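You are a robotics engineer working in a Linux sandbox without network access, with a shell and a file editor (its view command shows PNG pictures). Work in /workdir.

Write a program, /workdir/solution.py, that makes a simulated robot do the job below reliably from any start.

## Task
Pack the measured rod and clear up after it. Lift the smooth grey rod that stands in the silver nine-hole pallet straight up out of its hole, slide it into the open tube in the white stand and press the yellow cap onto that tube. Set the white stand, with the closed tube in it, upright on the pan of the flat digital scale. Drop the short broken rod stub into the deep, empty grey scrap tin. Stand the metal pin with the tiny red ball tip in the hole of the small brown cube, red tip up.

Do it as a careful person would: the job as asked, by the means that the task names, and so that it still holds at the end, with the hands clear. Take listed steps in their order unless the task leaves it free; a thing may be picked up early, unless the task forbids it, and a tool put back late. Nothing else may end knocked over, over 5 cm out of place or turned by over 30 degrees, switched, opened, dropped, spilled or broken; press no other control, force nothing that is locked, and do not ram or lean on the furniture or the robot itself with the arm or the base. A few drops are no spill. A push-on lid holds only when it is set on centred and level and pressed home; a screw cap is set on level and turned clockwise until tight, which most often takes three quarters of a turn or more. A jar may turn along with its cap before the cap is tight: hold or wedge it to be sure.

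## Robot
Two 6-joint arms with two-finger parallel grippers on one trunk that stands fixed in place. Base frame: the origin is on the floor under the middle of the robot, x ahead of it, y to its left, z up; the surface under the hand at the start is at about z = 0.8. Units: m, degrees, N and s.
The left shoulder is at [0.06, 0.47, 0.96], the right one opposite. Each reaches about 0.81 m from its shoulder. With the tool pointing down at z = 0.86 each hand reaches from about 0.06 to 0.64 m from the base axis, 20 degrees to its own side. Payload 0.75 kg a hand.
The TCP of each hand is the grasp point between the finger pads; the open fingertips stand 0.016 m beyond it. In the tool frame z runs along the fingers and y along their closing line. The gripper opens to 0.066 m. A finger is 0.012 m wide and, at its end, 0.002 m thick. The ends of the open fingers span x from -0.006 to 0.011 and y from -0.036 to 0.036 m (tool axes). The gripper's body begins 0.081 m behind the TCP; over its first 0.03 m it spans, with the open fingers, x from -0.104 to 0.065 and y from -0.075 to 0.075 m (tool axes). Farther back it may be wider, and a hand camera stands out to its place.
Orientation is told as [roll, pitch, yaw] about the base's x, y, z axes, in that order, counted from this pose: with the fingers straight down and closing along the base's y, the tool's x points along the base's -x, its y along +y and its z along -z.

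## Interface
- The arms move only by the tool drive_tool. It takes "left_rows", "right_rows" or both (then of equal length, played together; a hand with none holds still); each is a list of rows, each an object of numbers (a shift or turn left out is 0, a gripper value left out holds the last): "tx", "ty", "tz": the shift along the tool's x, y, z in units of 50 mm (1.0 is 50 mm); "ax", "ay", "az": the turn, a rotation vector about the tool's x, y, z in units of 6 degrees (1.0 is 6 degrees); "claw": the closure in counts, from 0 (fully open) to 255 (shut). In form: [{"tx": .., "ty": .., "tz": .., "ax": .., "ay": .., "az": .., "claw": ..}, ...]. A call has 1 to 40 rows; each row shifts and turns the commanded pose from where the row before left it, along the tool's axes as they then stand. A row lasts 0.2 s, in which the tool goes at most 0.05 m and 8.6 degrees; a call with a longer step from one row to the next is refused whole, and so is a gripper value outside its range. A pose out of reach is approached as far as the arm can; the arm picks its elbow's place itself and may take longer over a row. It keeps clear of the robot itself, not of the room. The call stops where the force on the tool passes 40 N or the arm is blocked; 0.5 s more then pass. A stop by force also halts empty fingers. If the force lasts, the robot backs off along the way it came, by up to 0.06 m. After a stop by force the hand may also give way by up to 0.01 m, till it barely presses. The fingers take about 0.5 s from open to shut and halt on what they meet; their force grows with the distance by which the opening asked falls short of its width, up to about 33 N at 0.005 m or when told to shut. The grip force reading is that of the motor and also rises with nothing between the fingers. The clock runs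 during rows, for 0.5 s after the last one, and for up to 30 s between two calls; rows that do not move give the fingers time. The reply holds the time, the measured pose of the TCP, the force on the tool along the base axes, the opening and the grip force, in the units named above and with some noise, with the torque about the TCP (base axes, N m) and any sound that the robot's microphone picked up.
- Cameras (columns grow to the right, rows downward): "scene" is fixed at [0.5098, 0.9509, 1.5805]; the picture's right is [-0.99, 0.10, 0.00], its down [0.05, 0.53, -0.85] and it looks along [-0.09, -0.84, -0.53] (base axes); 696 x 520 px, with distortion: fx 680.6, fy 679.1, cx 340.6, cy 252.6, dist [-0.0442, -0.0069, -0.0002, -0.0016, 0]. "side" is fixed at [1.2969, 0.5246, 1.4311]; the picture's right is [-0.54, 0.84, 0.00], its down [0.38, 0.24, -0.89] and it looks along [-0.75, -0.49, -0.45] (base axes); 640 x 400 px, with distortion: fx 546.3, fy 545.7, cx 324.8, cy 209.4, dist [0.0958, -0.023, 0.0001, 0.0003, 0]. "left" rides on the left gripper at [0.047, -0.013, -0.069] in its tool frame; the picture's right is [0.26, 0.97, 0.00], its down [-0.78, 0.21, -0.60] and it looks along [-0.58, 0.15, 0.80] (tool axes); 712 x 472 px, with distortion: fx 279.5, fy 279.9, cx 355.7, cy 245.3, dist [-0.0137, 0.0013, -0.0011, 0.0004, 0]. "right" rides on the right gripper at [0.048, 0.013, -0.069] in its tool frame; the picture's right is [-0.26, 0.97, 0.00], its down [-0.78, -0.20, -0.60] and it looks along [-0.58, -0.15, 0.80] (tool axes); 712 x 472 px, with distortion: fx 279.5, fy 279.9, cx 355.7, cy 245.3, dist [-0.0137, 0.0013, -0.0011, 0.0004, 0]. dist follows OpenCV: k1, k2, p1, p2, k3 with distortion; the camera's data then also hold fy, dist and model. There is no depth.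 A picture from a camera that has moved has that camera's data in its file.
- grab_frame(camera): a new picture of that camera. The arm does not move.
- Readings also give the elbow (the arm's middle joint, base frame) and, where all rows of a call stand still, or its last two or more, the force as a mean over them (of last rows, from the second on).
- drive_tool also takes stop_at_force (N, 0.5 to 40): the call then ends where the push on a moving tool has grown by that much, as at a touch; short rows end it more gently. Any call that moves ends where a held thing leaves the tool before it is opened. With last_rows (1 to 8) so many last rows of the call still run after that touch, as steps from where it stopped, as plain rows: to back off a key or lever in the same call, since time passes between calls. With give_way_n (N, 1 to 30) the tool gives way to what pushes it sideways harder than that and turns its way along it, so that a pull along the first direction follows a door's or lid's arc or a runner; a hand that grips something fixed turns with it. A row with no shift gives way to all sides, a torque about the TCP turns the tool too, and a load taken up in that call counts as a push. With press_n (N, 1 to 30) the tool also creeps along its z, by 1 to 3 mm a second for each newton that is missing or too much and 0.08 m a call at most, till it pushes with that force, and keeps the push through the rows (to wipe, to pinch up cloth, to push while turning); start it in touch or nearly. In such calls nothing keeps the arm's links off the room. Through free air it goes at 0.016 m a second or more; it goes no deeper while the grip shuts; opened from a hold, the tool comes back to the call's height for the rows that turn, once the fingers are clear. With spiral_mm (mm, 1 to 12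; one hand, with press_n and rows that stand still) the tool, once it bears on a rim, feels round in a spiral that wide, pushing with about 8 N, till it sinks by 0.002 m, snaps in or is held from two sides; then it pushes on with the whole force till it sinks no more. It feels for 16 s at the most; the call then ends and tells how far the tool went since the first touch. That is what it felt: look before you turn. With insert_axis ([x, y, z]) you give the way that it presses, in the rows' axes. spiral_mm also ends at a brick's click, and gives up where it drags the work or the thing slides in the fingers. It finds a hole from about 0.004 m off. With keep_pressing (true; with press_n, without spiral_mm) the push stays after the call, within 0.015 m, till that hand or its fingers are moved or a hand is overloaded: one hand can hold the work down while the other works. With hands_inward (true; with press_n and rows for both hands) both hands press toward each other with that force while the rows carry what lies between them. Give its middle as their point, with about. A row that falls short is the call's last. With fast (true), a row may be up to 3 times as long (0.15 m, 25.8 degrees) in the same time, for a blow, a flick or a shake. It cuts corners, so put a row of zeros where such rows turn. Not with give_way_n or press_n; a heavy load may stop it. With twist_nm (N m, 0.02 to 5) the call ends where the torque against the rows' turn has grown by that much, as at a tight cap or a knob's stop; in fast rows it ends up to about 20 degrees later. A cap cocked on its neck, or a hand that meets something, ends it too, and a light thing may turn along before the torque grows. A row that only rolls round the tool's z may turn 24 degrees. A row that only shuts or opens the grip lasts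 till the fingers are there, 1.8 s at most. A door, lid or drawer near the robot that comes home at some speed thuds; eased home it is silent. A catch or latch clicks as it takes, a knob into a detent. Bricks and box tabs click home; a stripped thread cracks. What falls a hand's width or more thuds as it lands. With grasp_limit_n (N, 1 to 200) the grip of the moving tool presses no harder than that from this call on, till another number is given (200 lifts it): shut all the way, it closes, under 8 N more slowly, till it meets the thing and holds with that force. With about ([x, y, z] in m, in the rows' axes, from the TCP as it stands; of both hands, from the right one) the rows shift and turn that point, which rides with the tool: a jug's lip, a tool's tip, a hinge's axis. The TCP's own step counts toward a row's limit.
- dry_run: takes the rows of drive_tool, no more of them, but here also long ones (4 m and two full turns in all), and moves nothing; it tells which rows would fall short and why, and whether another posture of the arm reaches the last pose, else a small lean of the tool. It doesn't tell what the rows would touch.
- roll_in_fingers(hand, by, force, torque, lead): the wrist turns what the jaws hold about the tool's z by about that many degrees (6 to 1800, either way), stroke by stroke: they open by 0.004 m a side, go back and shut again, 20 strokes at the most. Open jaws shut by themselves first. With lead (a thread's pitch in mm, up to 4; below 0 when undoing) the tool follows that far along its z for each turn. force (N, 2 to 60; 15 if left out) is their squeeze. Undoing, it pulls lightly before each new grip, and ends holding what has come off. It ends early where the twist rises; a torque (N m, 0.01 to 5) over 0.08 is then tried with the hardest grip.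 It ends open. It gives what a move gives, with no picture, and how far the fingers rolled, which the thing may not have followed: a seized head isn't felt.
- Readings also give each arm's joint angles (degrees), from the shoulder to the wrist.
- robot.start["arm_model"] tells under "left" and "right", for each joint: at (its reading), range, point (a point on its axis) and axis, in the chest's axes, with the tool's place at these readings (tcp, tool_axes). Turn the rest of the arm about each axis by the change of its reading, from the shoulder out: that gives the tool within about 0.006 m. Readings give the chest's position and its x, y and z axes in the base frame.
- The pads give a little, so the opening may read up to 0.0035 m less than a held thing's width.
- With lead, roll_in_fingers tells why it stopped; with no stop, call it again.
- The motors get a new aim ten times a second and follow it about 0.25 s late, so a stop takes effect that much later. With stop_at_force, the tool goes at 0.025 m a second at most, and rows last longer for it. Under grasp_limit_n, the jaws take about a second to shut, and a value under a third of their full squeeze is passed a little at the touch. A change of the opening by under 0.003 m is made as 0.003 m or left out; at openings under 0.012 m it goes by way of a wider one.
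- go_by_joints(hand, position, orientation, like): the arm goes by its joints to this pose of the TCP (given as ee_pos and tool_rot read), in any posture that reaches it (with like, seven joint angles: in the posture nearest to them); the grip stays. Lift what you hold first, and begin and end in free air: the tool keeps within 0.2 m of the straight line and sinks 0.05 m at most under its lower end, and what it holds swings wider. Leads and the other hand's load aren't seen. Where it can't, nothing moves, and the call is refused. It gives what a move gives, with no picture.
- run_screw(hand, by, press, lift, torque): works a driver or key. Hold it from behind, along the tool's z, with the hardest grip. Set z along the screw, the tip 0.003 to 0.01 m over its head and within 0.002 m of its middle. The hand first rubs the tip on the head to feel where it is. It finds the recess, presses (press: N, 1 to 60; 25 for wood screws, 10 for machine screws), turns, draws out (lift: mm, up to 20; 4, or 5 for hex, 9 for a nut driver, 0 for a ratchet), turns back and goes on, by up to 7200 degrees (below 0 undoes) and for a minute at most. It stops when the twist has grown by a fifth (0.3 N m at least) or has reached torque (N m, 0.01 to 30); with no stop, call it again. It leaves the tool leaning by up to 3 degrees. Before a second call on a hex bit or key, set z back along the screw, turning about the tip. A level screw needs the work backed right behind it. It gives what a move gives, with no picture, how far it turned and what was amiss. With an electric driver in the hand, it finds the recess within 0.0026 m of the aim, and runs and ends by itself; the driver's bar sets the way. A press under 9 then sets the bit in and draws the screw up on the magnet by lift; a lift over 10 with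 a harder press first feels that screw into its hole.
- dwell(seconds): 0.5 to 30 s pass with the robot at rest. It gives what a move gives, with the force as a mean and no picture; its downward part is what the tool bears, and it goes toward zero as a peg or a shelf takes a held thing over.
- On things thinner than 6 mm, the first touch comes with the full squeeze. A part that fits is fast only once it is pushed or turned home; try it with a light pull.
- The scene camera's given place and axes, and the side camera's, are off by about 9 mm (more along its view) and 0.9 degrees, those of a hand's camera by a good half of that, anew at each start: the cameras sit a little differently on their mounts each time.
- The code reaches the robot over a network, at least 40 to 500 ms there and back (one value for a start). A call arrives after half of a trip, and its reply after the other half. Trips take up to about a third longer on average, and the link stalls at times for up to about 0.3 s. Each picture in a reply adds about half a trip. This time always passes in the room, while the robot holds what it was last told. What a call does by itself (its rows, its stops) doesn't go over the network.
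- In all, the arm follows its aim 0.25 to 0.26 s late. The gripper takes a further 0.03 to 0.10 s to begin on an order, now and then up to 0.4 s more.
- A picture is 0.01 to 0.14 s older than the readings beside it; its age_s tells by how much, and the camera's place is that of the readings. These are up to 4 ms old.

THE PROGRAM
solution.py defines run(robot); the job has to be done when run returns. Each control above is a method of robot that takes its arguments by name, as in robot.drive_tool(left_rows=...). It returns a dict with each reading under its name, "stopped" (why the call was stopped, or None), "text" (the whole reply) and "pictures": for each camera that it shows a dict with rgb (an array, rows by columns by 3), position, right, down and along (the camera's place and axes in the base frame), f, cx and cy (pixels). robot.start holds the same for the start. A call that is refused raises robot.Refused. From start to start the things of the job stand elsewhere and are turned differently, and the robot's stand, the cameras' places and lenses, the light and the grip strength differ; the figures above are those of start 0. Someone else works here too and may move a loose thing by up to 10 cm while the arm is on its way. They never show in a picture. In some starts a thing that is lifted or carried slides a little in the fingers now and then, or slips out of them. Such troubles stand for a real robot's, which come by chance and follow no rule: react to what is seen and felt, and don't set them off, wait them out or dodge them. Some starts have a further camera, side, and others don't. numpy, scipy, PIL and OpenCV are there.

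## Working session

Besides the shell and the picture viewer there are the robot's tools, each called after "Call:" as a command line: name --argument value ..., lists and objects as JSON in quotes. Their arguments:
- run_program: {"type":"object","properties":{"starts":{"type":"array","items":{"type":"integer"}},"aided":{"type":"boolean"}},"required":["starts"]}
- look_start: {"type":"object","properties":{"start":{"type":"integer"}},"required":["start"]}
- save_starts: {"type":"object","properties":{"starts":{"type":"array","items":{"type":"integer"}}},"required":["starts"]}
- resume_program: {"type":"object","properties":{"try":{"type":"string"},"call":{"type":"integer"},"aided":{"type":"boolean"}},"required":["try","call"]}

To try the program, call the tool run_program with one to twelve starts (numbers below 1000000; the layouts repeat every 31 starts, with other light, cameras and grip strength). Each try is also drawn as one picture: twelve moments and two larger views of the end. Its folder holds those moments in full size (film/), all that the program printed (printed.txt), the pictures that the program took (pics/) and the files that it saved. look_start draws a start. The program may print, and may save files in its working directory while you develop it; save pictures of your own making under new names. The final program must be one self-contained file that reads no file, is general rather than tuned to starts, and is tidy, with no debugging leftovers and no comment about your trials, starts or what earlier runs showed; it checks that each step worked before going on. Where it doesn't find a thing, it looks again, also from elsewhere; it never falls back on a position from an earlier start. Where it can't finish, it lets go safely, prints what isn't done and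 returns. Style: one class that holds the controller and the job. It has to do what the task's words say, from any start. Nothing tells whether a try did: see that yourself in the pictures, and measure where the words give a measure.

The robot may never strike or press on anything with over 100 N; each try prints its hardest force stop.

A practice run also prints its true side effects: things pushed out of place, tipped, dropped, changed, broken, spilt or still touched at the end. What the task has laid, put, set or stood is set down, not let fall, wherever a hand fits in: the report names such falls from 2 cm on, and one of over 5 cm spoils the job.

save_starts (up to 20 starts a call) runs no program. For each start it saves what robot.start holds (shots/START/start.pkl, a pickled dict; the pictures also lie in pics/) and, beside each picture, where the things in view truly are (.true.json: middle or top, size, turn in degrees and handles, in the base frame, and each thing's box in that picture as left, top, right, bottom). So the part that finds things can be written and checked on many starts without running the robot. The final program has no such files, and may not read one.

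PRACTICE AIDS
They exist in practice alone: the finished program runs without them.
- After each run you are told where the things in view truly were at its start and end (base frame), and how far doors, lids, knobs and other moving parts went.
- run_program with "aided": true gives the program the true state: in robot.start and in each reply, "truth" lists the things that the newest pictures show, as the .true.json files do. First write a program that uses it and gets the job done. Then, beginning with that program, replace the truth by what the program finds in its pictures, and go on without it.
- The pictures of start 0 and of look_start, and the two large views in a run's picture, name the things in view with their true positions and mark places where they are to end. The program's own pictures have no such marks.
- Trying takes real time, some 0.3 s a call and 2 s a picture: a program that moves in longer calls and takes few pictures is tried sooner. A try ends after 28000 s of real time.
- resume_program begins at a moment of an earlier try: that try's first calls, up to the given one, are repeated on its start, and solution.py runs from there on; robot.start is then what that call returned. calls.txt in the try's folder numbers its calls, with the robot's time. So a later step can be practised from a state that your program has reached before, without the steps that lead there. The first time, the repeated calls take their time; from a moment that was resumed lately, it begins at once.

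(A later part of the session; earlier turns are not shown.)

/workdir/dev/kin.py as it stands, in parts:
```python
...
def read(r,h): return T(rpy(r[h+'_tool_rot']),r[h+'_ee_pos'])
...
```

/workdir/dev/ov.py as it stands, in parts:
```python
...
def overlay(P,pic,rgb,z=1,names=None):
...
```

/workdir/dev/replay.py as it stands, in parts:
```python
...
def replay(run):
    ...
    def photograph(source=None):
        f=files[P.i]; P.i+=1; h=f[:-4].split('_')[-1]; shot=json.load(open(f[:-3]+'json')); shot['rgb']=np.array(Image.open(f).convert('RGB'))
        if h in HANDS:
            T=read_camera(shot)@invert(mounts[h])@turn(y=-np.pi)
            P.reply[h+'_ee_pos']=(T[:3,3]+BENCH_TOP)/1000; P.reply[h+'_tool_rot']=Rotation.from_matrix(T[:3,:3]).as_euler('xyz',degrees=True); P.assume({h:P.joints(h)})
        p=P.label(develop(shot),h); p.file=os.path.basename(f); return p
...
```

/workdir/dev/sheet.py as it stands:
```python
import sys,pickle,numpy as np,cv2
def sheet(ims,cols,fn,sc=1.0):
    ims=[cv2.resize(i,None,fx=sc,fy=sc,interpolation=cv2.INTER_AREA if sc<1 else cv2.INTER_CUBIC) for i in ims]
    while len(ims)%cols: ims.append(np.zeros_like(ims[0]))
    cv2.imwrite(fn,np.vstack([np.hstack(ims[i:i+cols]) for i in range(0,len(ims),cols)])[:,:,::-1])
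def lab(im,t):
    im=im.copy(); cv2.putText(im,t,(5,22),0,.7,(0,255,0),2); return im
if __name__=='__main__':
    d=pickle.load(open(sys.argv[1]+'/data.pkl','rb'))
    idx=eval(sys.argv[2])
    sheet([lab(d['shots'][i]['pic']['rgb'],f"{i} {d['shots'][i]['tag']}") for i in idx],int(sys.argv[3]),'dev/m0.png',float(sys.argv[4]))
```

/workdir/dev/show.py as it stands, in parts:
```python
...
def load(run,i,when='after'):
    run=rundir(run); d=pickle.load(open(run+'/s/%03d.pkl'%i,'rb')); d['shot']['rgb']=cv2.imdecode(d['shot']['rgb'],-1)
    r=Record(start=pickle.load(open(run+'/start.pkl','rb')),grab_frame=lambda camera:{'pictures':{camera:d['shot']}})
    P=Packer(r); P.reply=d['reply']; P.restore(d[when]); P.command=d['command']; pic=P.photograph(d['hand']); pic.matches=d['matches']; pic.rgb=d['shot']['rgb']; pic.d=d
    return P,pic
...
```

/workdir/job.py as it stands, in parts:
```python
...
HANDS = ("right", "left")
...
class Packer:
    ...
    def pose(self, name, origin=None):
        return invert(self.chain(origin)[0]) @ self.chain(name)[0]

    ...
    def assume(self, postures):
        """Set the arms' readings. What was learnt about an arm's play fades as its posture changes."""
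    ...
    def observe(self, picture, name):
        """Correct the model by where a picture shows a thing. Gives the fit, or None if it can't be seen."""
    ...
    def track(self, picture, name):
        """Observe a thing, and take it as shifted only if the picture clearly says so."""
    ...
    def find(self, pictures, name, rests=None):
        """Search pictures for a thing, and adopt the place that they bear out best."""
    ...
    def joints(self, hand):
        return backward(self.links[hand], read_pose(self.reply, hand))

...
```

View /workdir/dev/m0.png

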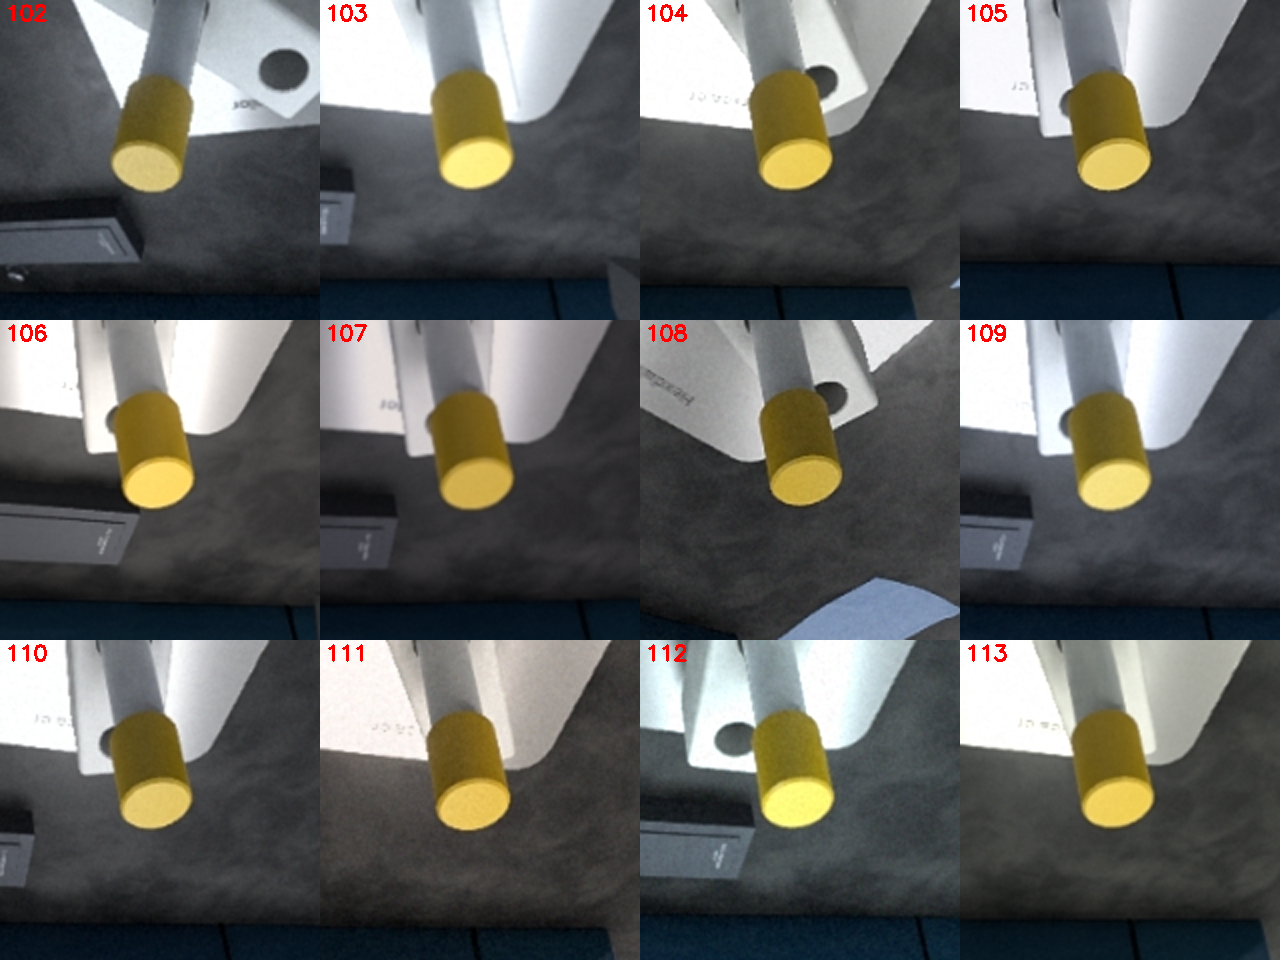

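```bash
cd /workdir; cp job.py dev/job_039.py; cat dev/replay.py; cat dev/exp_88.py; cat dev/wrapper_solution.py; ls runs/039_start107/pics | grep png | tr '\n' ' '; echo; ls runs/039_start106/pics | grep png | tr '\n' ' '; ls shots | tr '\n' ' '
```

```text
"rebuild the model from the pictures of a self-contained run"
from show import *
import json,os
from PIL import Image
def replay(run):
    d=rundir(run); n=run.split('_')[1]; start=pickle.load(open('/workdir/shots/%s/start.pkl'%n,'rb'))
    files=[f for f in sorted(glob.glob(d+'/pics/*.png')) if not os.path.basename(f).startswith('000')]
    P=Packer(Record(start=start,Refused=KeyError)); mounts={h:P.nodes[h+' camera'].pose.copy() for h in HANDS}; P.reply=dict(start); P.files=files; P.i=0
    def photograph(source=None):
        f=files[P.i]; P.i+=1; h=f[:-4].split('_')[-1]; shot=json.load(open(f[:-3]+'json')); shot['rgb']=np.array(Image.open(f).convert('RGB'))
        if h in HANDS:
            T=read_camera(shot)@invert(mounts[h])@turn(y=-np.pi)
            P.reply[h+'_ee_pos']=(T[:3,3]+BENCH_TOP)/1000; P.reply[h+'_tool_rot']=Rotation.from_matrix(T[:3,:3]).as_euler('xyz',degrees=True); P.assume({h:P.joints(h)})
        p=P.label(develop(shot),h); p.file=os.path.basename(f); return p
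    P.photograph=photograph; P.go=lambda *a,**k:None
    P.survey()
    def nxt(*w):
        h=files[P.i][:-4].split('_')[-1]
        return P.look(h,*w) if h in HANDS else P.photograph()
    P.next=nxt
    return P
import sys; sys.path.insert(0,'/workdir/dev')
from wrap import *
def run(robot):
    class R:
        start=pickle.load(open('/workdir/shots/88/start.pkl','rb'))
        def __getattr__(s,k): return getattr(robot,k)
    def go(P):
        S,P.album,P.homes=pickle.load(open('/workdir/dev/r88.pkl','rb')); P.restore(S); P.reply=robot.start
        P.reply=robot.dwell(seconds=0.5) if 0 else P.reply
        P.command={h:read_pose(P.reply,h) for h in HANDS}; P.assume({h:P.joints(h) for h in HANDS})
        print(robot.start['stopped'])
        P.attempt(P.pack_rod,'rod')
    main(R(),go)
import sys; sys.path.insert(0,'/workdir/dev')
from wrap import *
def run(robot): main(robot)
000_left.png 000_right.png 000_scene.png 000_side.png 003_right.png 007_right.png 010_right.png 014_right.png 017_right.png 019_right.png 022_right.png 025_right.png 027_right.png 030_right.png 032_right.png 035_right.png 038_right.png 041_right.png 045_left.png 048_left.png 052_left.png 055_left.png 059_right.png 065_right.png 072_right.png 079_right.png 081_right.png 085_right.png 099_right.png 116_right.png 129_right.png 131_right.png 134_right.png 136_right.png 142_right.png 147_right.png 150_right.png 153_right.png 160_right.png 185_right.png 190_right.png 194_right.png 195_scene.png 198_right.png 204_right.png 209_right.png 215_right.png 218_right.png 219_scene.png 233_right.png 236_left.png 239_scene.png 241_right.png 246_right.png 250_right.png 256_right.png 258_right.png 259_scene.png 274_right.png 278_left.png 280_scene.png 282_right.png 287_right.png 292_right.png 299_right.png 301_right.png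 312_right.png 315_right.png 321_right.png 326_right.png 330_right.png 332_right.png 342_left.png 344_left.png 348_right.png 352_right.png 363_right.png 367_right.png 370_right.png 377_right.png 392_right.png 401_right.png 403_right.png 
000_left.png 000_right.png 000_scene.png 000_side.png 003_right.png 006_right.png 010_right.png 013_right.png 015_right.png 018_right.png 020_right.png 023_right.png 025_right.png 028_right.png 030_right.png 033_right.png 036_right.png 039_right.png 043_left.png 046_left.png 050_left.png 053_left.png 057_right.png 062_right.png 068_right.png 075_right.png 080_right.png 083_right.png 085_right.png 088_right.png 091_right.png 093_right.png 097_right.png 103_right.png 113_right.png 116_right.png 118_right.png 120_right.png 127_right.png 137_right.png 139_right.png 143_right.png 154_right.png 157_right.png 163_right.png 174_right.png 176_right.png 182_right.png 192_right.png 194_right.png 198_right.png 211_right.png 216_right.png 232_right.png 236_right.png 240_right.png 253_right.png 259_right.png 261_right.png 263_right.png 267_right.png 281_right.png 300_right.png 312_right.png 315_right.png 317_right.png 323_right.png 328_right.png 330_right.png 332_right.png 340_right.png 357_right.png 363_right.png 366_right.png 370_right.png 376_right.png 377_right.png 397_right.png 399_right.png 400_scene.png 403_right.png 409_right.png 414_right.png 420_right.png 423_right.png 424_scene.png 436_right.png 438_right.png 443_right.png 449_right.png 453_right.png 455_right.png 465_right.png 467_right.png 471_right.png 475_right.png 486_right.png 488_right.png 490_right.png 496_right.png 514_right.png 522_right.png 524_right.png 0 1 10 11 12 13 14 15 16 17 18 19 2 20 21 22 23 24 25 26 27 28 29 3 30 31 32 33 34 35 36 37 38 39 4 5 6 7 8 88 9 
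```

Call:
save_starts --starts '[104,106,107]'

```text
shots/104: start.pkl, pics/000_scene.true.json, pics/000_right.true.json, pics/000_left.true.json, pics/000_side.true.json
shots/106: start.pkl, pics/000_scene.true.json, pics/000_right.true.json, pics/000_left.true.json, pics/000_side.true.json
shots/107: start.pkl, pics/000_scene.true.json, pics/000_right.true.json, pics/000_left.true.json, pics/000_side.true.json
```

```bash
cd /workdir/dev; cat show.py | head -60; cat > t107.py <<'E'
from replay import *
P=replay('39_107')
print(P.i,P.files[P.i])
while not P.files[P.i].endswith('195_scene.png'):
    f=P.files[P.i]
    if f.endswith('194_right.png'): p=P.next('scale'); print(p.file,{k:round(v.match,2) for k,v in p.fits.items()})
    else: P.i+=1
# park the hands in the model far away
for f in ['195_scene','219_scene','239_scene','259_scene','280_scene']:
    P.i=[i for i,x in enumerate(P.files) if f in x][0]
    P.i-=1; q=P.photograph()
    p=P.photograph()
    fit=P.track(p,'scale'); print(f, fit and (round(fit.match,2),round(fit.shown,2),round(fit.surprise,1)))
E
./py t107.py; cd ../runs/039_start107/pics; python3 -c "
import cv2,numpy as np
a=[cv2.resize(cv2.imread(f+'.png'),(640,450)) for f in ['218_right','219_scene','258_right','259_scene']]
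cv2.imwrite('/workdir/dev/m0.png',np.vstack([np.hstack(a[:2]),np.hstack(a[2:])]))"
```

```text
"show.py run 'pic list' cols scale [crop x0,y0,x1,y1] [raw]"
from ov import *
import pickle,glob
from sheet import sheet,lab
def rundir(r):
    a,b=r.split('_'); return '/workdir/runs/%03d_start%s'%(int(a),b)
def load(run,i,when='after'):
    run=rundir(run); d=pickle.load(open(run+'/s/%03d.pkl'%i,'rb')); d['shot']['rgb']=cv2.imdecode(d['shot']['rgb'],-1)
    r=Record(start=pickle.load(open(run+'/start.pkl','rb')),grab_frame=lambda camera:{'pictures':{camera:d['shot']}})
    P=Packer(r); P.reply=d['reply']; P.restore(d[when]); P.command=d['command']; pic=P.photograph(d['hand']); pic.matches=d['matches']; pic.rgb=d['shot']['rgb']; pic.d=d
    return P,pic
if __name__=='__main__':
    import os; os.system('rm -f /workdir/dev/m0.png')
    ims=[]; z=float(sys.argv[3]); crop=eval(sys.argv[4]) if len(sys.argv)>4 else None
    for spec in sys.argv[1].split():
        run,idx=spec.split(':'); idx=eval(idx)
        for i in ([idx] if isinstance(idx,int) else idx):
            P,pic=load(run,i); im=overlay(P,pic,pic.rgb,z,[] if len(sys.argv)>5 else None)
            if crop: im=im[int(crop[1]*z):int(crop[3]*z),int(crop[0]*z):int(crop[2]*z)]
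            ims.append(lab(im,'%s:%d'%(run,i)))
    sheet(ims,int(sys.argv[2]),'/workdir/dev/m0.png')
def with_album(P,run):
    n=0
    for l in open(rundir(run)+'/log.txt'):
        if '> pack_rod' in l: break
        if ' PIC ' in l: n=int(l.split()[2])
    P.album=[load(run,i)[1] for i in range(1,n+1)]; Q=load(run,n)[0]; P.homes={k:Q.middle(k) for k in Q.known()}
18 /workdir/runs/039_start107/pics/059_right.png
194_right.png {'stand': np.float64(1.0), 'tin': np.float64(0.69), 'cap': np.float64(0.0), 'tube': np.float64(0.32), 'stub': np.float64(0.92), 'scale': np.float64(1.0)}
195_scene None
219_scene None
239_scene (np.float64(0.44), np.float64(0.36), np.float64(7.4))
259_scene (np.float64(0.51), np.float64(0.32), np.float64(15.6))
280_scene (np.float64(0.0), np.float64(0.33), np.float64(52.9))
```

View /workdir/dev/m0.png

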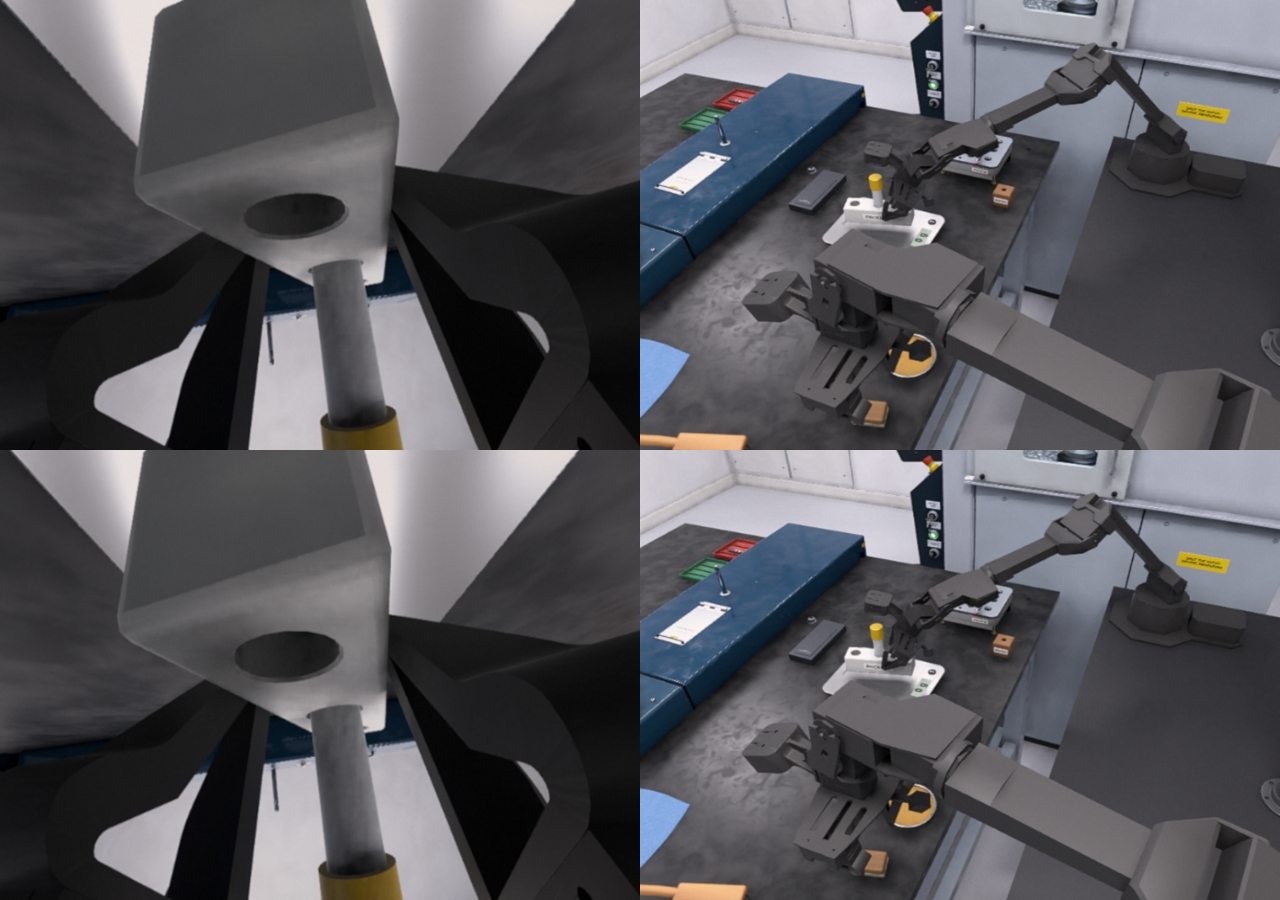

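```bash
cd /workdir/dev; cat > t106.py <<'E'
from replay import *
P=replay('39_106')
print(P.i,P.files[P.i])
P.i=[i for i,x in enumerate(P.files) if '080_' in x][0]
P.nodes['rod'].known=False
pics=[P.next() for _ in range(4)]
print(P.find(pics,'rod'),P.pose('rod')[:3,3].round(1),P.pose('rod')[:3,2].round(2))
ims=[]
while '236_' not in P.files[P.i]:
    p=P.next('rod'); print(p.file,{k:round(float(v.match),2) for k,v in p.fits.items()},P.pose('rod')[:3,3].round(1),P.pose('rod')[:3,2].round(2),'hand',P.pose('right')[:3,3].round(1),P.pose('right')[:3,2].round(2),P.pose('right')[:3,1].round(2))
    if p.file[:3] in('091','103','127','143','182','198'): ims.append(lab(overlay(P,p,p.rgb,0.9,['rod']),p.file))
print(P.pose('pallet')[:3,3],P.pose('stand')[:3,3])
sheet(ims,2,'m0.png')
E
./py t106.py
```

```text
18 /workdir/runs/039_start106/pics/057_right.png
True [ 617.5 -444.9    5.1] [ 0.83 -0.56  0.  ]
091_right.png {'rod': 0.7} [ 614.3 -443.9    5.1] [ 0.84 -0.54  0.  ] hand [ 624.1 -481.8  129.5] [ 0.37  0.   -0.93] [0.01 1.   0.  ]
093_right.png {'rod': 0.87} [ 614.3 -444.5    5.2] [ 0.84 -0.54  0.  ] hand [ 624.9 -431.5  153.7] [ 0.19 -0.28 -0.94] [0.87 0.5  0.02]
097_right.png {'rod': 0.0} [ 614.3 -444.5    5.2] [ 0.84 -0.54  0.  ] hand [ 620.  -447.6   58.3] [ 0.24 -0.13 -0.96] [-0.55 -0.84 -0.03]
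103_right.png {'rod': 0.0} [ 614.3 -444.5    5.2] [ 0.84 -0.54  0.  ] hand [ 594.2 -490.    29.3] [ 0.23 -0.15 -0.96] [-0.56 -0.83 -0.01]
113_right.png {'rod': 0.1} [ 614.3 -444.5    5.2] [ 0.84 -0.54  0.  ] hand [ 600.1 -495.6   56.9] [ 0.23 -0.14 -0.96] [-0.58 -0.82 -0.02]
116_right.png {'pallet': 0.56, 'stand': 0.85, 'rod': 0.0} [ 614.3 -444.5    5.2] [ 0.84 -0.54  0.  ] hand [ 606.  -460.3  139.7] [ 0.23 -0.36 -0.9 ] [-0.87 -0.5  -0.03]
118_right.png {'pallet': 0.71, 'scale': 0.82, 'stand': 0.94, 'cap': 0.97, 'tube': 0.75, 'pin': 0.76, 'rod': 0.0} [ 614.3 -444.5    5.2] [ 0.84 -0.54  0.  ] hand [ 585.6 -465.7  151.1] [ 0.11 -0.14 -0.98] [-0.87 -0.5  -0.02]
120_right.png {'pallet': 0.56, 'rod': 0.26} [ 614.3 -444.5    5.2] [ 0.84 -0.54  0.  ] hand [ 591.2 -489.2   57.7] [ 0.17 -0.09 -0.98] [-0.58 -0.82 -0.02]
127_right.png {'rod': 0.0} [ 614.3 -444.5    5.2] [ 0.84 -0.54  0.  ] hand [ 591.2 -486.6   28.8] [ 0.16 -0.1  -0.98] [-0.57 -0.82 -0.01]
137_right.png {'pallet': 0.68, 'scale': 0.83, 'stand': 0.94, 'cap': 0.97, 'tube': 0.72, 'pin': 0.65, 'rod': 0.0} [ 614.3 -444.5    5.2] [ 0.84 -0.54  0.  ] hand [ 582.9 -463.8  151.8] [ 0.11 -0.14 -0.98] [-0.87 -0.5  -0.02]
139_right.png {'pallet': 0.55, 'rod': 0.19} [ 614.3 -444.5    5.2] [ 0.84 -0.54  0.  ] hand [ 590.2 -488.9   58.8] [ 0.16 -0.09 -0.98] [-0.58 -0.82 -0.02]
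143_right.png {'rod': 0.0} [ 614.3 -444.5    5.2] [ 0.84 -0.54  0.  ] hand [ 590.6 -485.1   29.2] [ 0.15 -0.1  -0.98] [-0.56 -0.83 -0.  ]
154_right.png {'pallet': 0.71, 'scale': 0.91, 'stand': 0.95, 'cap': 0.9, 'tube': 0.75, 'pin': 0.76, 'rod': 0.01} [ 614.3 -444.6    5.2] [ 0.84 -0.54  0.  ] hand [ 585.9 -464.5  149.5] [ 0.11 -0.14 -0.98] [-0.87 -0.5  -0.02]
157_right.png {'pallet': 0.54, 'rod': 0.0} [ 614.3 -444.6    5.2] [ 0.84 -0.54  0.  ] hand [ 592.8 -488.2   59.2] [ 0.17 -0.09 -0.98] [-0.58 -0.82 -0.03]
163_right.png {'rod': 0.0} [ 614.3 -444.6    5.2] [ 0.84 -0.54  0.  ] hand [ 590.1 -486.8   30.2] [ 0.15 -0.1  -0.98] [-0.56 -0.83 -0.01]
174_right.png {'pallet': 0.67, 'scale': 0.83, 'stand': 0.94, 'cap': 0.94, 'tube': 0.75, 'pin': 0.75, 'rod': 0.0} [ 614.3 -444.6    5.2] [ 0.84 -0.54  0.  ] hand [ 585.3 -462.9  151.5] [ 0.11 -0.14 -0.98] [-0.87 -0.49 -0.02]
176_right.png {'pallet': 0.58, 'rod': 0.13} [ 614.3 -444.6    5.2] [ 0.84 -0.54  0.  ] hand [ 588.8 -489.3   56.7] [ 0.17 -0.09 -0.98] [-0.58 -0.81 -0.02]
182_right.png {'rod': 0.0} [ 614.3 -444.6    5.2] [ 0.84 -0.54  0.  ] hand [ 590.5 -488.2   29.5] [ 0.14 -0.1  -0.98] [-0.57 -0.82  0.  ]
192_right.png {'pallet': 0.7, 'scale': 0.83, 'stand': 0.94, 'cap': 0.97, 'tube': 0.81, 'pin': 0.61, 'rod': 0.0} [ 614.2 -444.6    5.2] [ 0.84 -0.54  0.  ] hand [ 585.4 -462.5  150.7] [ 0.11 -0.14 -0.98] [-0.87 -0.49 -0.02]
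194_right.png {'pallet': 0.55, 'rod': 0.12} [ 614.2 -444.6    5.2] [ 0.84 -0.54  0.  ] hand [ 590.9 -489.2   58.3] [ 0.17 -0.09 -0.98] [-0.58 -0.81 -0.02]
198_right.png {'rod': 0.0} [ 614.2 -444.6    5.2] [ 0.84 -0.54  0.  ] hand [ 587.5 -486.2   30.9] [ 0.13 -0.09 -0.99] [-0.57 -0.82  0.  ]
211_right.png {'rod': 0.0} [ 614.2 -444.6    5.2] [ 0.84 -0.54  0.  ] hand [ 594.5 -489.2   21.6] [ 0.18 -0.09 -0.98] [-0.57 -0.82 -0.02]
216_right.png {'rod': 0.0} [ 614.2 -444.6    5.2] [ 0.84 -0.54  0.  ] hand [ 595.1 -490.1   49.5] [ 0.18 -0.09 -0.98] [-0.57 -0.82 -0.03]
232_right.png {'tin': 0.84, 'cap': 0.7, 'stub': 0.95} [ 614.2 -444.6    5.2] [ 0.84 -0.54  0.  ] hand [ 377.4 -186.5  103.3] [ 0.2   0.12 -0.97] [ 0.5  -0.86 -0.  ]
[ 4.80439282e+02 -4.22918535e+02  4.59259308e-01] [ 5.53036200e+02 -2.53060491e+02 -4.43082887e-01]
```

View /workdir/dev/m0.png

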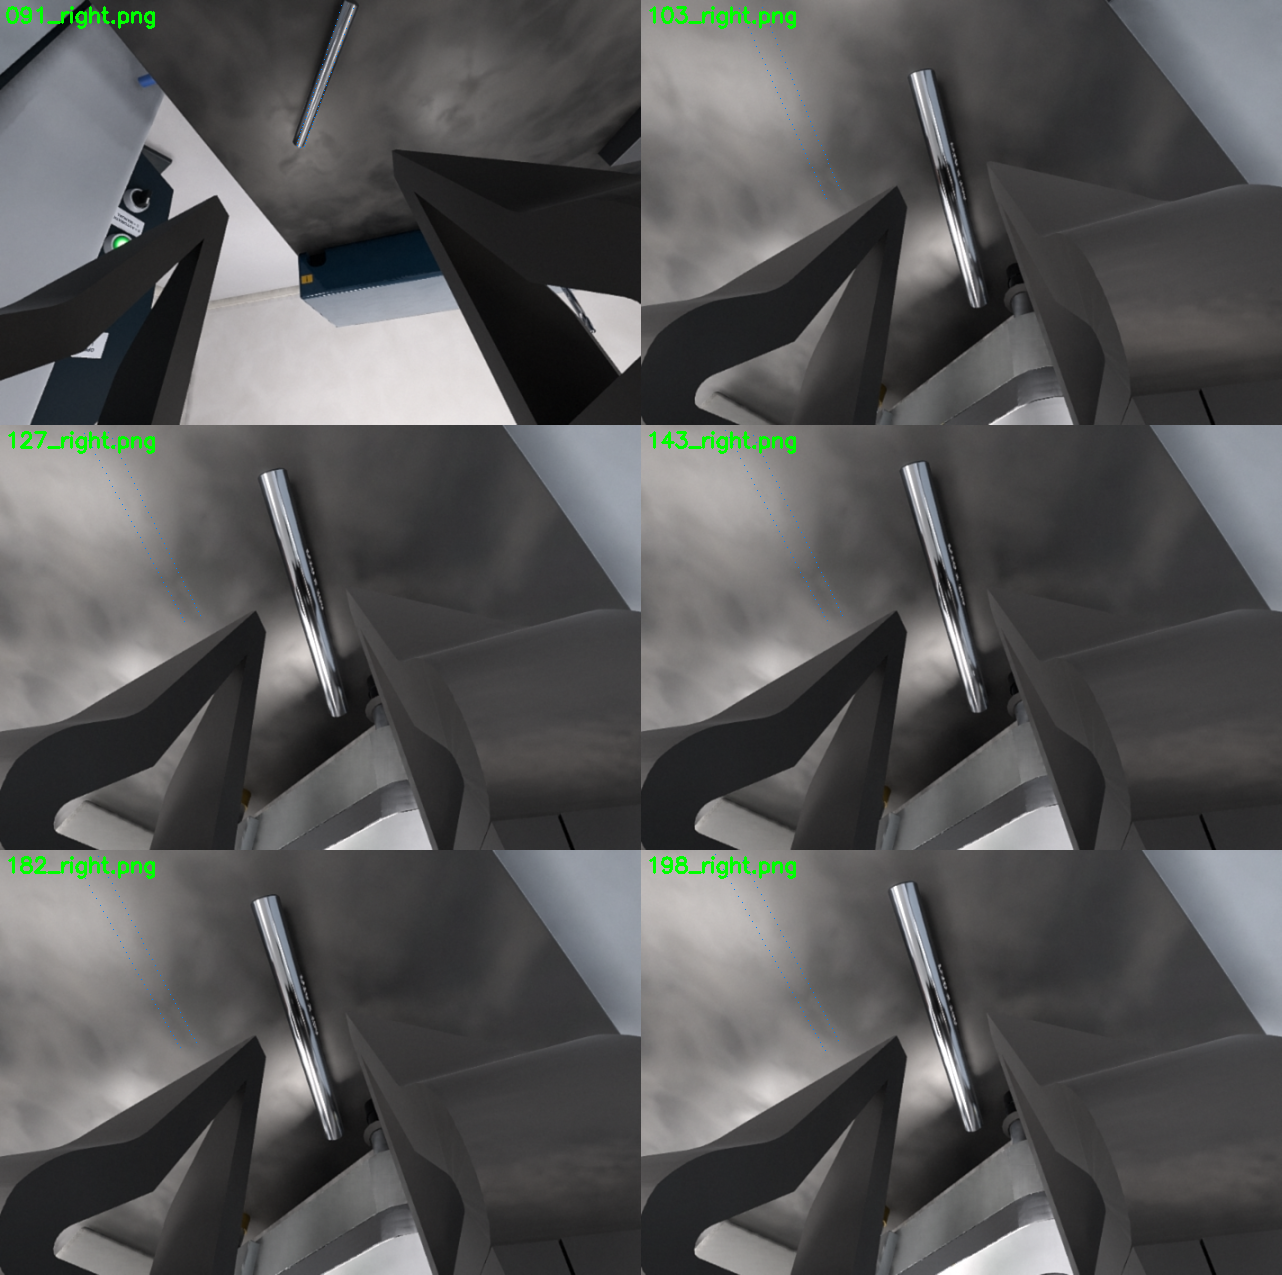

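```bash
cd /workdir/dev; cat > t.py <<'E'
import pickle,numpy as np
for n in range(31):
    s=pickle.load(open(f'/workdir/shots/{n}/start.pkl','rb')); p=s['pictures']
    print(n,np.round(p['scene']['position'],2),'side' in p and np.round(p['side']['position'],2),end=' | ')
E
./py t.py; echo; grep -h "scene" ../runs/03[1-8]*/log.txt | head -5; cat wrap.py | head -70; cat troubles.py
```

```text
0 [0.51 0.95 1.58] [1.3  0.52 1.43] | 1 [0.99 0.52 1.67] [1.51 0.8  1.4 ] | 2 [0.73 0.31 1.57] [0.74 0.97 1.16] | 3 [0.72 0.48 1.5 ] [0.28 0.78 1.14] | 4 [0.62 0.49 1.45] [1.24 0.5  1.41] | 5 [0.63 0.51 1.39] [1.41 0.9  1.54] | 6 [0.32 0.66 1.64] [ 0.86 -0.74  1.27] | 7 [0.22 0.56 1.5 ] [1.11 0.31 1.27] | 8 [0.53 0.35 1.63] [0.73 0.6  1.13] | 9 [0.48 0.53 1.58] [0.99 0.45 1.26] | 10 [1.   0.54 1.71] [0.98 0.41 1.12] | 11 [0.68 0.38 1.61] [0.32 0.75 1.21] | 12 [0.52 0.53 1.43] [1.24 0.54 1.35] | 13 [ 1.07 -0.19  1.58] [0.98 0.68 1.24] | 14 [0.65 0.66 1.78] [0.97 0.35 1.25] | 15 [0.63 0.47 1.5 ] [1.07 0.22 1.13] | 16 [1.1  0.33 1.45] [0.92 1.05 1.5 ] | 17 [1.08 0.37 1.71] [ 0.83 -0.67  1.29] | 18 [0.54 0.65 1.86] [1.17 0.72 1.22] | 19 [ 0.91 -0.33  1.62] [1.01 0.6  1.2 ] | 20 [0.52 0.48 1.5 ] [1.1  0.68 1.41] | 21 [0.84 0.2  1.54] [0.62 0.6  1.12] | 22 [0.74 0.46 1.45] [ 1.   -0.47  1.18] | 23 [0.87 0.36 1.44] [1.44 0.37 1.21] | 24 [1.14 0.57 1.62] [0.79 1.01 1.23] | 25 [0.75 0.43 1.53] [1.38 0.43 1.2 ] | 26 [0.83 0.56 1.84] [0.3  0.62 1.28] | 27 [0.37 0.62 1.69] [1.14 0.36 1.36] | 28 [0.94 0.84 1.8 ] [0.64 0.87 1.19] | 29 [ 0.92 -0.11  1.57] [0.71 0.59 1.13] | 30 [0.56 0.49 1.54] [0.56 1.05 1.18] | 
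"dev wrapper: logs calls and saves snapshots"
import sys,time,pickle,os,traceback,shutil
sys.path[:0]=['/workdir','/workdir/dev']
from ov import *
np.set_printoptions(precision=1,suppress=True,linewidth=220)
F=lambda v:'['+' '.join('%.1f'%x for x in v)+']'
U6=np.array([1,1,1,DEG,DEG,DEG])
class Dev(Packer):
    def __init__(s,robot):
        s.f=open('log.txt','w'); s.n=0; s.np=0; s.depth=0; s.calls=[]; os.makedirs('s',exist_ok=True); shutil.copy('/workdir/job.py','job_used.py')
        class Proxy:
            start=robot.start; Refused=robot.Refused
            def __getattr__(p,k):
                def f(**a):
                    r=getattr(robot,k)(**a); s.n+=1
                    if k=='grab_frame': s.shot=r
                    else:
                        s.calls.append((s.n,k,a,r))
                        if r.get('stopped'): s.say('STOPPED',r['stopped'],loud=True)
                        for key in r:
                            if not key.startswith(('left','right','chest','stop')) and key not in('t','stopped','text','pictures','truth'): s.say('NOTE',key,r[key],loud=True)
                    return r
                return f
        super().__init__(Proxy())
        pickle.dump({k:v for k,v in robot.start.items()},open('start.pkl','wb'))
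    def say(s,*a,loud=False):
        print('%3d'%s.n+' '*s.depth,*a,file=s.f,flush=True)
    def drive(s,hand,aims,gap=None,**o):
        ok=super().drive(hand,aims,gap,**o); P=s.pose(hand); x=''
        if getattr(s,'goal',None) and s.goal[0]==hand: x='miss '+F(Packer.miss(s,*s.goal)@turn(z=s.joints(hand)[0])[:3,:3])+' rot '+F(to_step(invert(P)@s.goal[1])[3:]/DEG)
        s.say('.',hand[0],len(aims),F(P[:3,3]),'lag',F((s.command[hand]-read_pose(s.reply,hand))[:3,3]),'gap %.1f'%s.gap(hand),'Fz %.0f'%s.reply[hand+'_force'][2],x,o or '')
        return ok
    def photograph(s,hand):
        p=super().photograph(hand); s.np+=1; p.no=s.np; s.pic=p; shot=s.shot['pictures'][hand]
        s.rec=dict(shot={**shot,'rgb':cv2.imencode('.png',shot['rgb'])[1]},hand=hand,reply=s.reply,before=s.snapshot(),truth=s.shot.get('truth'),call=s.n,command=dict(s.command))
        s.dump(); return p
    def dump(s):
        s.rec['after']=s.snapshot(); s.rec['matches']={n:f.match for n,f in getattr(s.pic,'fits',{}).items()}
        pickle.dump(s.rec,open('s/%03d.pkl'%s.np,'wb'))
    def look(s,hand,*a,**k):
        p=super().look(hand,*a,**k); s.dump()
        s.say('PIC',p.no,hand[0],' '.join('%s %.2f%s'%(n,f.match,'!%.0f'%f.surprise if f.surprise>12 else '') for n,f in p.fits.items()),' '.join('| %s in hand %s ax %s'%(n,F(s.nodes[n].pose[:3,3]),F([np.arctan2(-s.nodes[n].pose[0,2],-s.nodes[n].pose[2,2])/DEG,s.nodes[n].pose[1,2]/DEG])) for n in s.riders(hand)[:1]))
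        return p
    def state(s):
        s.say('STATE',' '.join('%s%s'%(n,F(centre(s,n))) for n in s.known()))
def traced(name):
    def f(s,*a,**k):
        s.say('>',name,*[x for x in a if isinstance(x,(str,int,float))]); s.depth+=1; old=getattr(s,'goal',None); t=time.process_time()
        if name in('steer','slide'): i=2 if name=='steer' else 4; s.goal=(a[0],a[1],a[i] if len(a)>i else k.get('point',PAD))
        try: r=getattr(Packer,name)(s,*a,**k)
        finally: s.depth-=1; s.goal=old
        if name=='confirm': s.say('< confirm',bool(r))
        elif isinstance(r,(bool,np.bool_,float,str)) or r is None and name not in('calibrate','park'): s.say('<',name,'%.1f'%r if isinstance(r,float) else r,'cpu %.1f'%(time.process_time()-t) if time.process_time()-t>1.5 else '')
        if name in('pick','enter') or name=='release' and a[1]=='stand': s.say('JOINTS',name,a[name!='pick'],np.round(s.joints(r if name=='pick' else a[0])/DEG).astype(int))
        if name=='plan': s.say('JOINTS plan',a[0],r.hand and r.hand[0],'%.1f'%r.cost,*(['h%s g%d rel%.0f roll%.0f'%(getattr(r.grip,'height',''),r.grip.gap,np.arctan2(-r.grip.pose[2,0],-r.grip.pose[2,2])/DEG,(s.pose(a[0])@r.grip.pose)[2,1]/DEG)] if r.hand else []),'%.0fs'%(time.process_time()-t))
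        if s.depth==0: s.state()
        return r
    return f
QUIET='explain appearance is_scenery evidence grips label lookers look_from sweep watch apt_grips apt_plan resting_goals take withdraw relax seat middle shows aiming insert free_places check approach lineage others top unsettle track overlaps relief done need attempt put_down expect aim_at foot rise marks_in_sight best_goal round_grips round_goals attach centre_in_hand drive follow line glide nudge miss joints gap joints_for add_node chain relative pose known riders put loosen assume correct snapshot restore blockers observe photograph look bench_map support guesses options skin crowding viewpoints novelty travel park work go look_at'.split()
for name,v in list(vars(Packer).items()):
    if callable(v) and name[0]!='_' and name not in QUIET and name not in vars(Dev) and not isinstance(v,staticmethod): setattr(Dev,name,traced(name))
def main(robot,body=lambda P:P.work()):
    P=Dev(robot); job.print=lambda m:P.say('SETBACK',m[9:]) if m.startswith('Setback') else print(m[:20])
    try: body(P)
    except Exception: traceback.print_exc(file=P.f); print(traceback.format_exc()[-80:])
    finally:
        P.say('END t',P.reply['t'],'cpu %.0f'%time.process_time()); pickle.dump(dict(calls=P.calls,final=P.snapshot()),open('calls.pkl','wb'))
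def resume(robot,run,pic,body):
    "go on from the state after picture pic of an earlier run (resume_program at that picture's call)"
    a,b=run.split('_'); run='/workdir/runs/%03d_start%s'%(int(a),b); d=pickle.load(open(run+'/s/%03d.pkl'%pic,'rb'))
"slips, force stops, and things that moved while no hand was near"
from show import *
for pat in sys.argv[1:]:
  for d in sorted(glob.glob('/workdir/runs/%s_*'%pat)):
    try: C=pickle.load(open(d+'/calls.pkl','rb'))['calls']
    except Exception: continue
    last={a['name']:np.array(a['centre'])*1000 for a in pickle.load(open(d+'/start.pkl','rb')).get('truth') or [] if 'centre' in a}; out=[]; near={}
    for n,k,x,r in C:
        h='right' if 'right_rows' in x else 'left'
        if r.get('stopped'): out.append('%d t%.0f %s z%.0f'%(n,r['t'],'LEFT-TOOL' if 'left the tool' in r['stopped'] else 'force %s %s'%(h[0],np.array(r[h+'_joint angles'])[[1,3,5]].astype(int)),1000*r[h+'_ee_pos'][2]-800))
        for m,c in last.items(): near[m]=min([near.get(m,1e9)]+[length(1000*np.array(r[g+'_ee_pos'])-c) for g in HANDS])
        for a in r.get('truth') or []:
            if 'centre' not in a: continue
            m=a['name']; c=np.array(a['centre'])*1000
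            if m in last and length(c-last[m])>12 and near[m]>60 and 'tube' not in m.split()[-1] and (near[m]>110 or m not in('tube cap','carbide rod blank')): out.append('%d t%.0f %s moved %s near %.0f'%(n,r['t'],m,(c-last[m]).astype(int),near[m]))
            last[m]=c; near[m]=min(length(1000*np.array(r[g+'_ee_pos'])-c) for g in HANDS)
    if out: print(d.split('/')[-1],'; '.join(out[:7]))
```

```bash
cd /workdir/dev; cat > scl.py <<'E'
from show import *
import re
for d in sorted(glob.glob('/workdir/runs/03[0-8]_*')):
    try: L=open(d+'/log.txt').read().split('\n')
    except Exception: continue
    run='%d_%s'%(int(d.split('/')[-1][:3]),d.split('start')[1])
    ids={int(l.split()[2]) for l in L if ' PIC ' in l}; n=len(glob.glob(d+'/s/*.pkl')); out=[]
    for i in range(1,n+1):
        if i in ids: continue
        try: P,p=load(run,i,'before')
        except Exception as e: continue
        if p.source!='scene': continue
        P.assume({h:P.joints(h) for h in HANDS}); f=P.track(p,'scale'); held=P.nodes['stand'].parent in HANDS
        s='%.2f/%.2f'%(f.match,f.shown) if f else '-'
        if held:
            Q,q=load(run,i-1,'before'); g=Q.observe(q,'scale'); s='H'+s+'(hand %s)'%('%.2f/%.2f'%(g.match,g.shown) if g else '-')
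        out.append(s)
    if out: print(run,*out,end=' | ')
E
./py scl.py; echo; ./py troubles.py '0??' | grep -o "[a-z ]* moved \[[^]]*\]" | sed 's/moved.*//' | sort | uniq -c
```

```text
33_100 1.00/1.00 H1.00/0.89(hand -) 1.00/1.00 1.00/1.00 H1.00/0.50(hand -) | 33_65 1.00/0.92 H1.00/0.81(hand -) | 33_66 1.00/1.00 H1.00/0.62(hand -) | 33_67 1.00/0.52 H1.00/0.46(hand -) | 33_68 1.00/0.94 H1.00/0.48(hand -) | 33_70 1.00/1.00 H1.00/0.53(hand -) | 33_71 1.00/1.00 H1.00/0.67(hand -) | 33_72 0.99/1.00 H0.99/0.85(hand -) | 33_73 1.00/1.00 H1.00/0.83(hand -) | 33_74 1.00/0.96 H0.99/0.49(hand -) | 33_75 1.00/0.98 H1.00/0.60(hand -) | 33_76 1.00/1.00 H1.00/0.63(hand -) | 34_131 1.00/1.00 1.00/1.00 1.00/1.00 H1.00/0.85(hand -) | 34_77 1.00/0.99 1.00/0.99 H1.00/0.86(hand -) | 34_78 1.00/1.00 1.00/1.00 H1.00/0.74(hand -) | 34_79 1.00/1.00 1.00/1.00 H1.00/0.62(hand -) | 38_101 0.96/0.98 H1.00/0.59(hand -) | 38_102 1.00/1.00 H1.00/0.84(hand -) | 38_103 1.00/1.00 H1.00/0.84(hand -) | 38_91 1.00/1.00 H1.00/0.76(hand -) | 38_92 1.00/1.00 H0.98/0.90(hand -) | 38_93 1.00/1.00 H1.00/0.88(hand -) | 38_94 1.00/0.97 H1.00/0.44(hand -) | 38_95 0.99/1.00 H0.99/0.61(hand -) | 38_96 1.00/0.98 | 38_97 1.00/1.00 H1.00/0.57(hand -) | 38_98 1.00/1.00 H1.00/0.65(hand -) | 38_99 1.00/0.96 H1.00/0.49(hand -) | 
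      2  broken rod stub 
      7  carbide rod blank 
      5  carbide scrap tin 
      1  flat digital scale 
      5  ruby tipped master pin 
      6  tube cap 
      9  tube stand 
```

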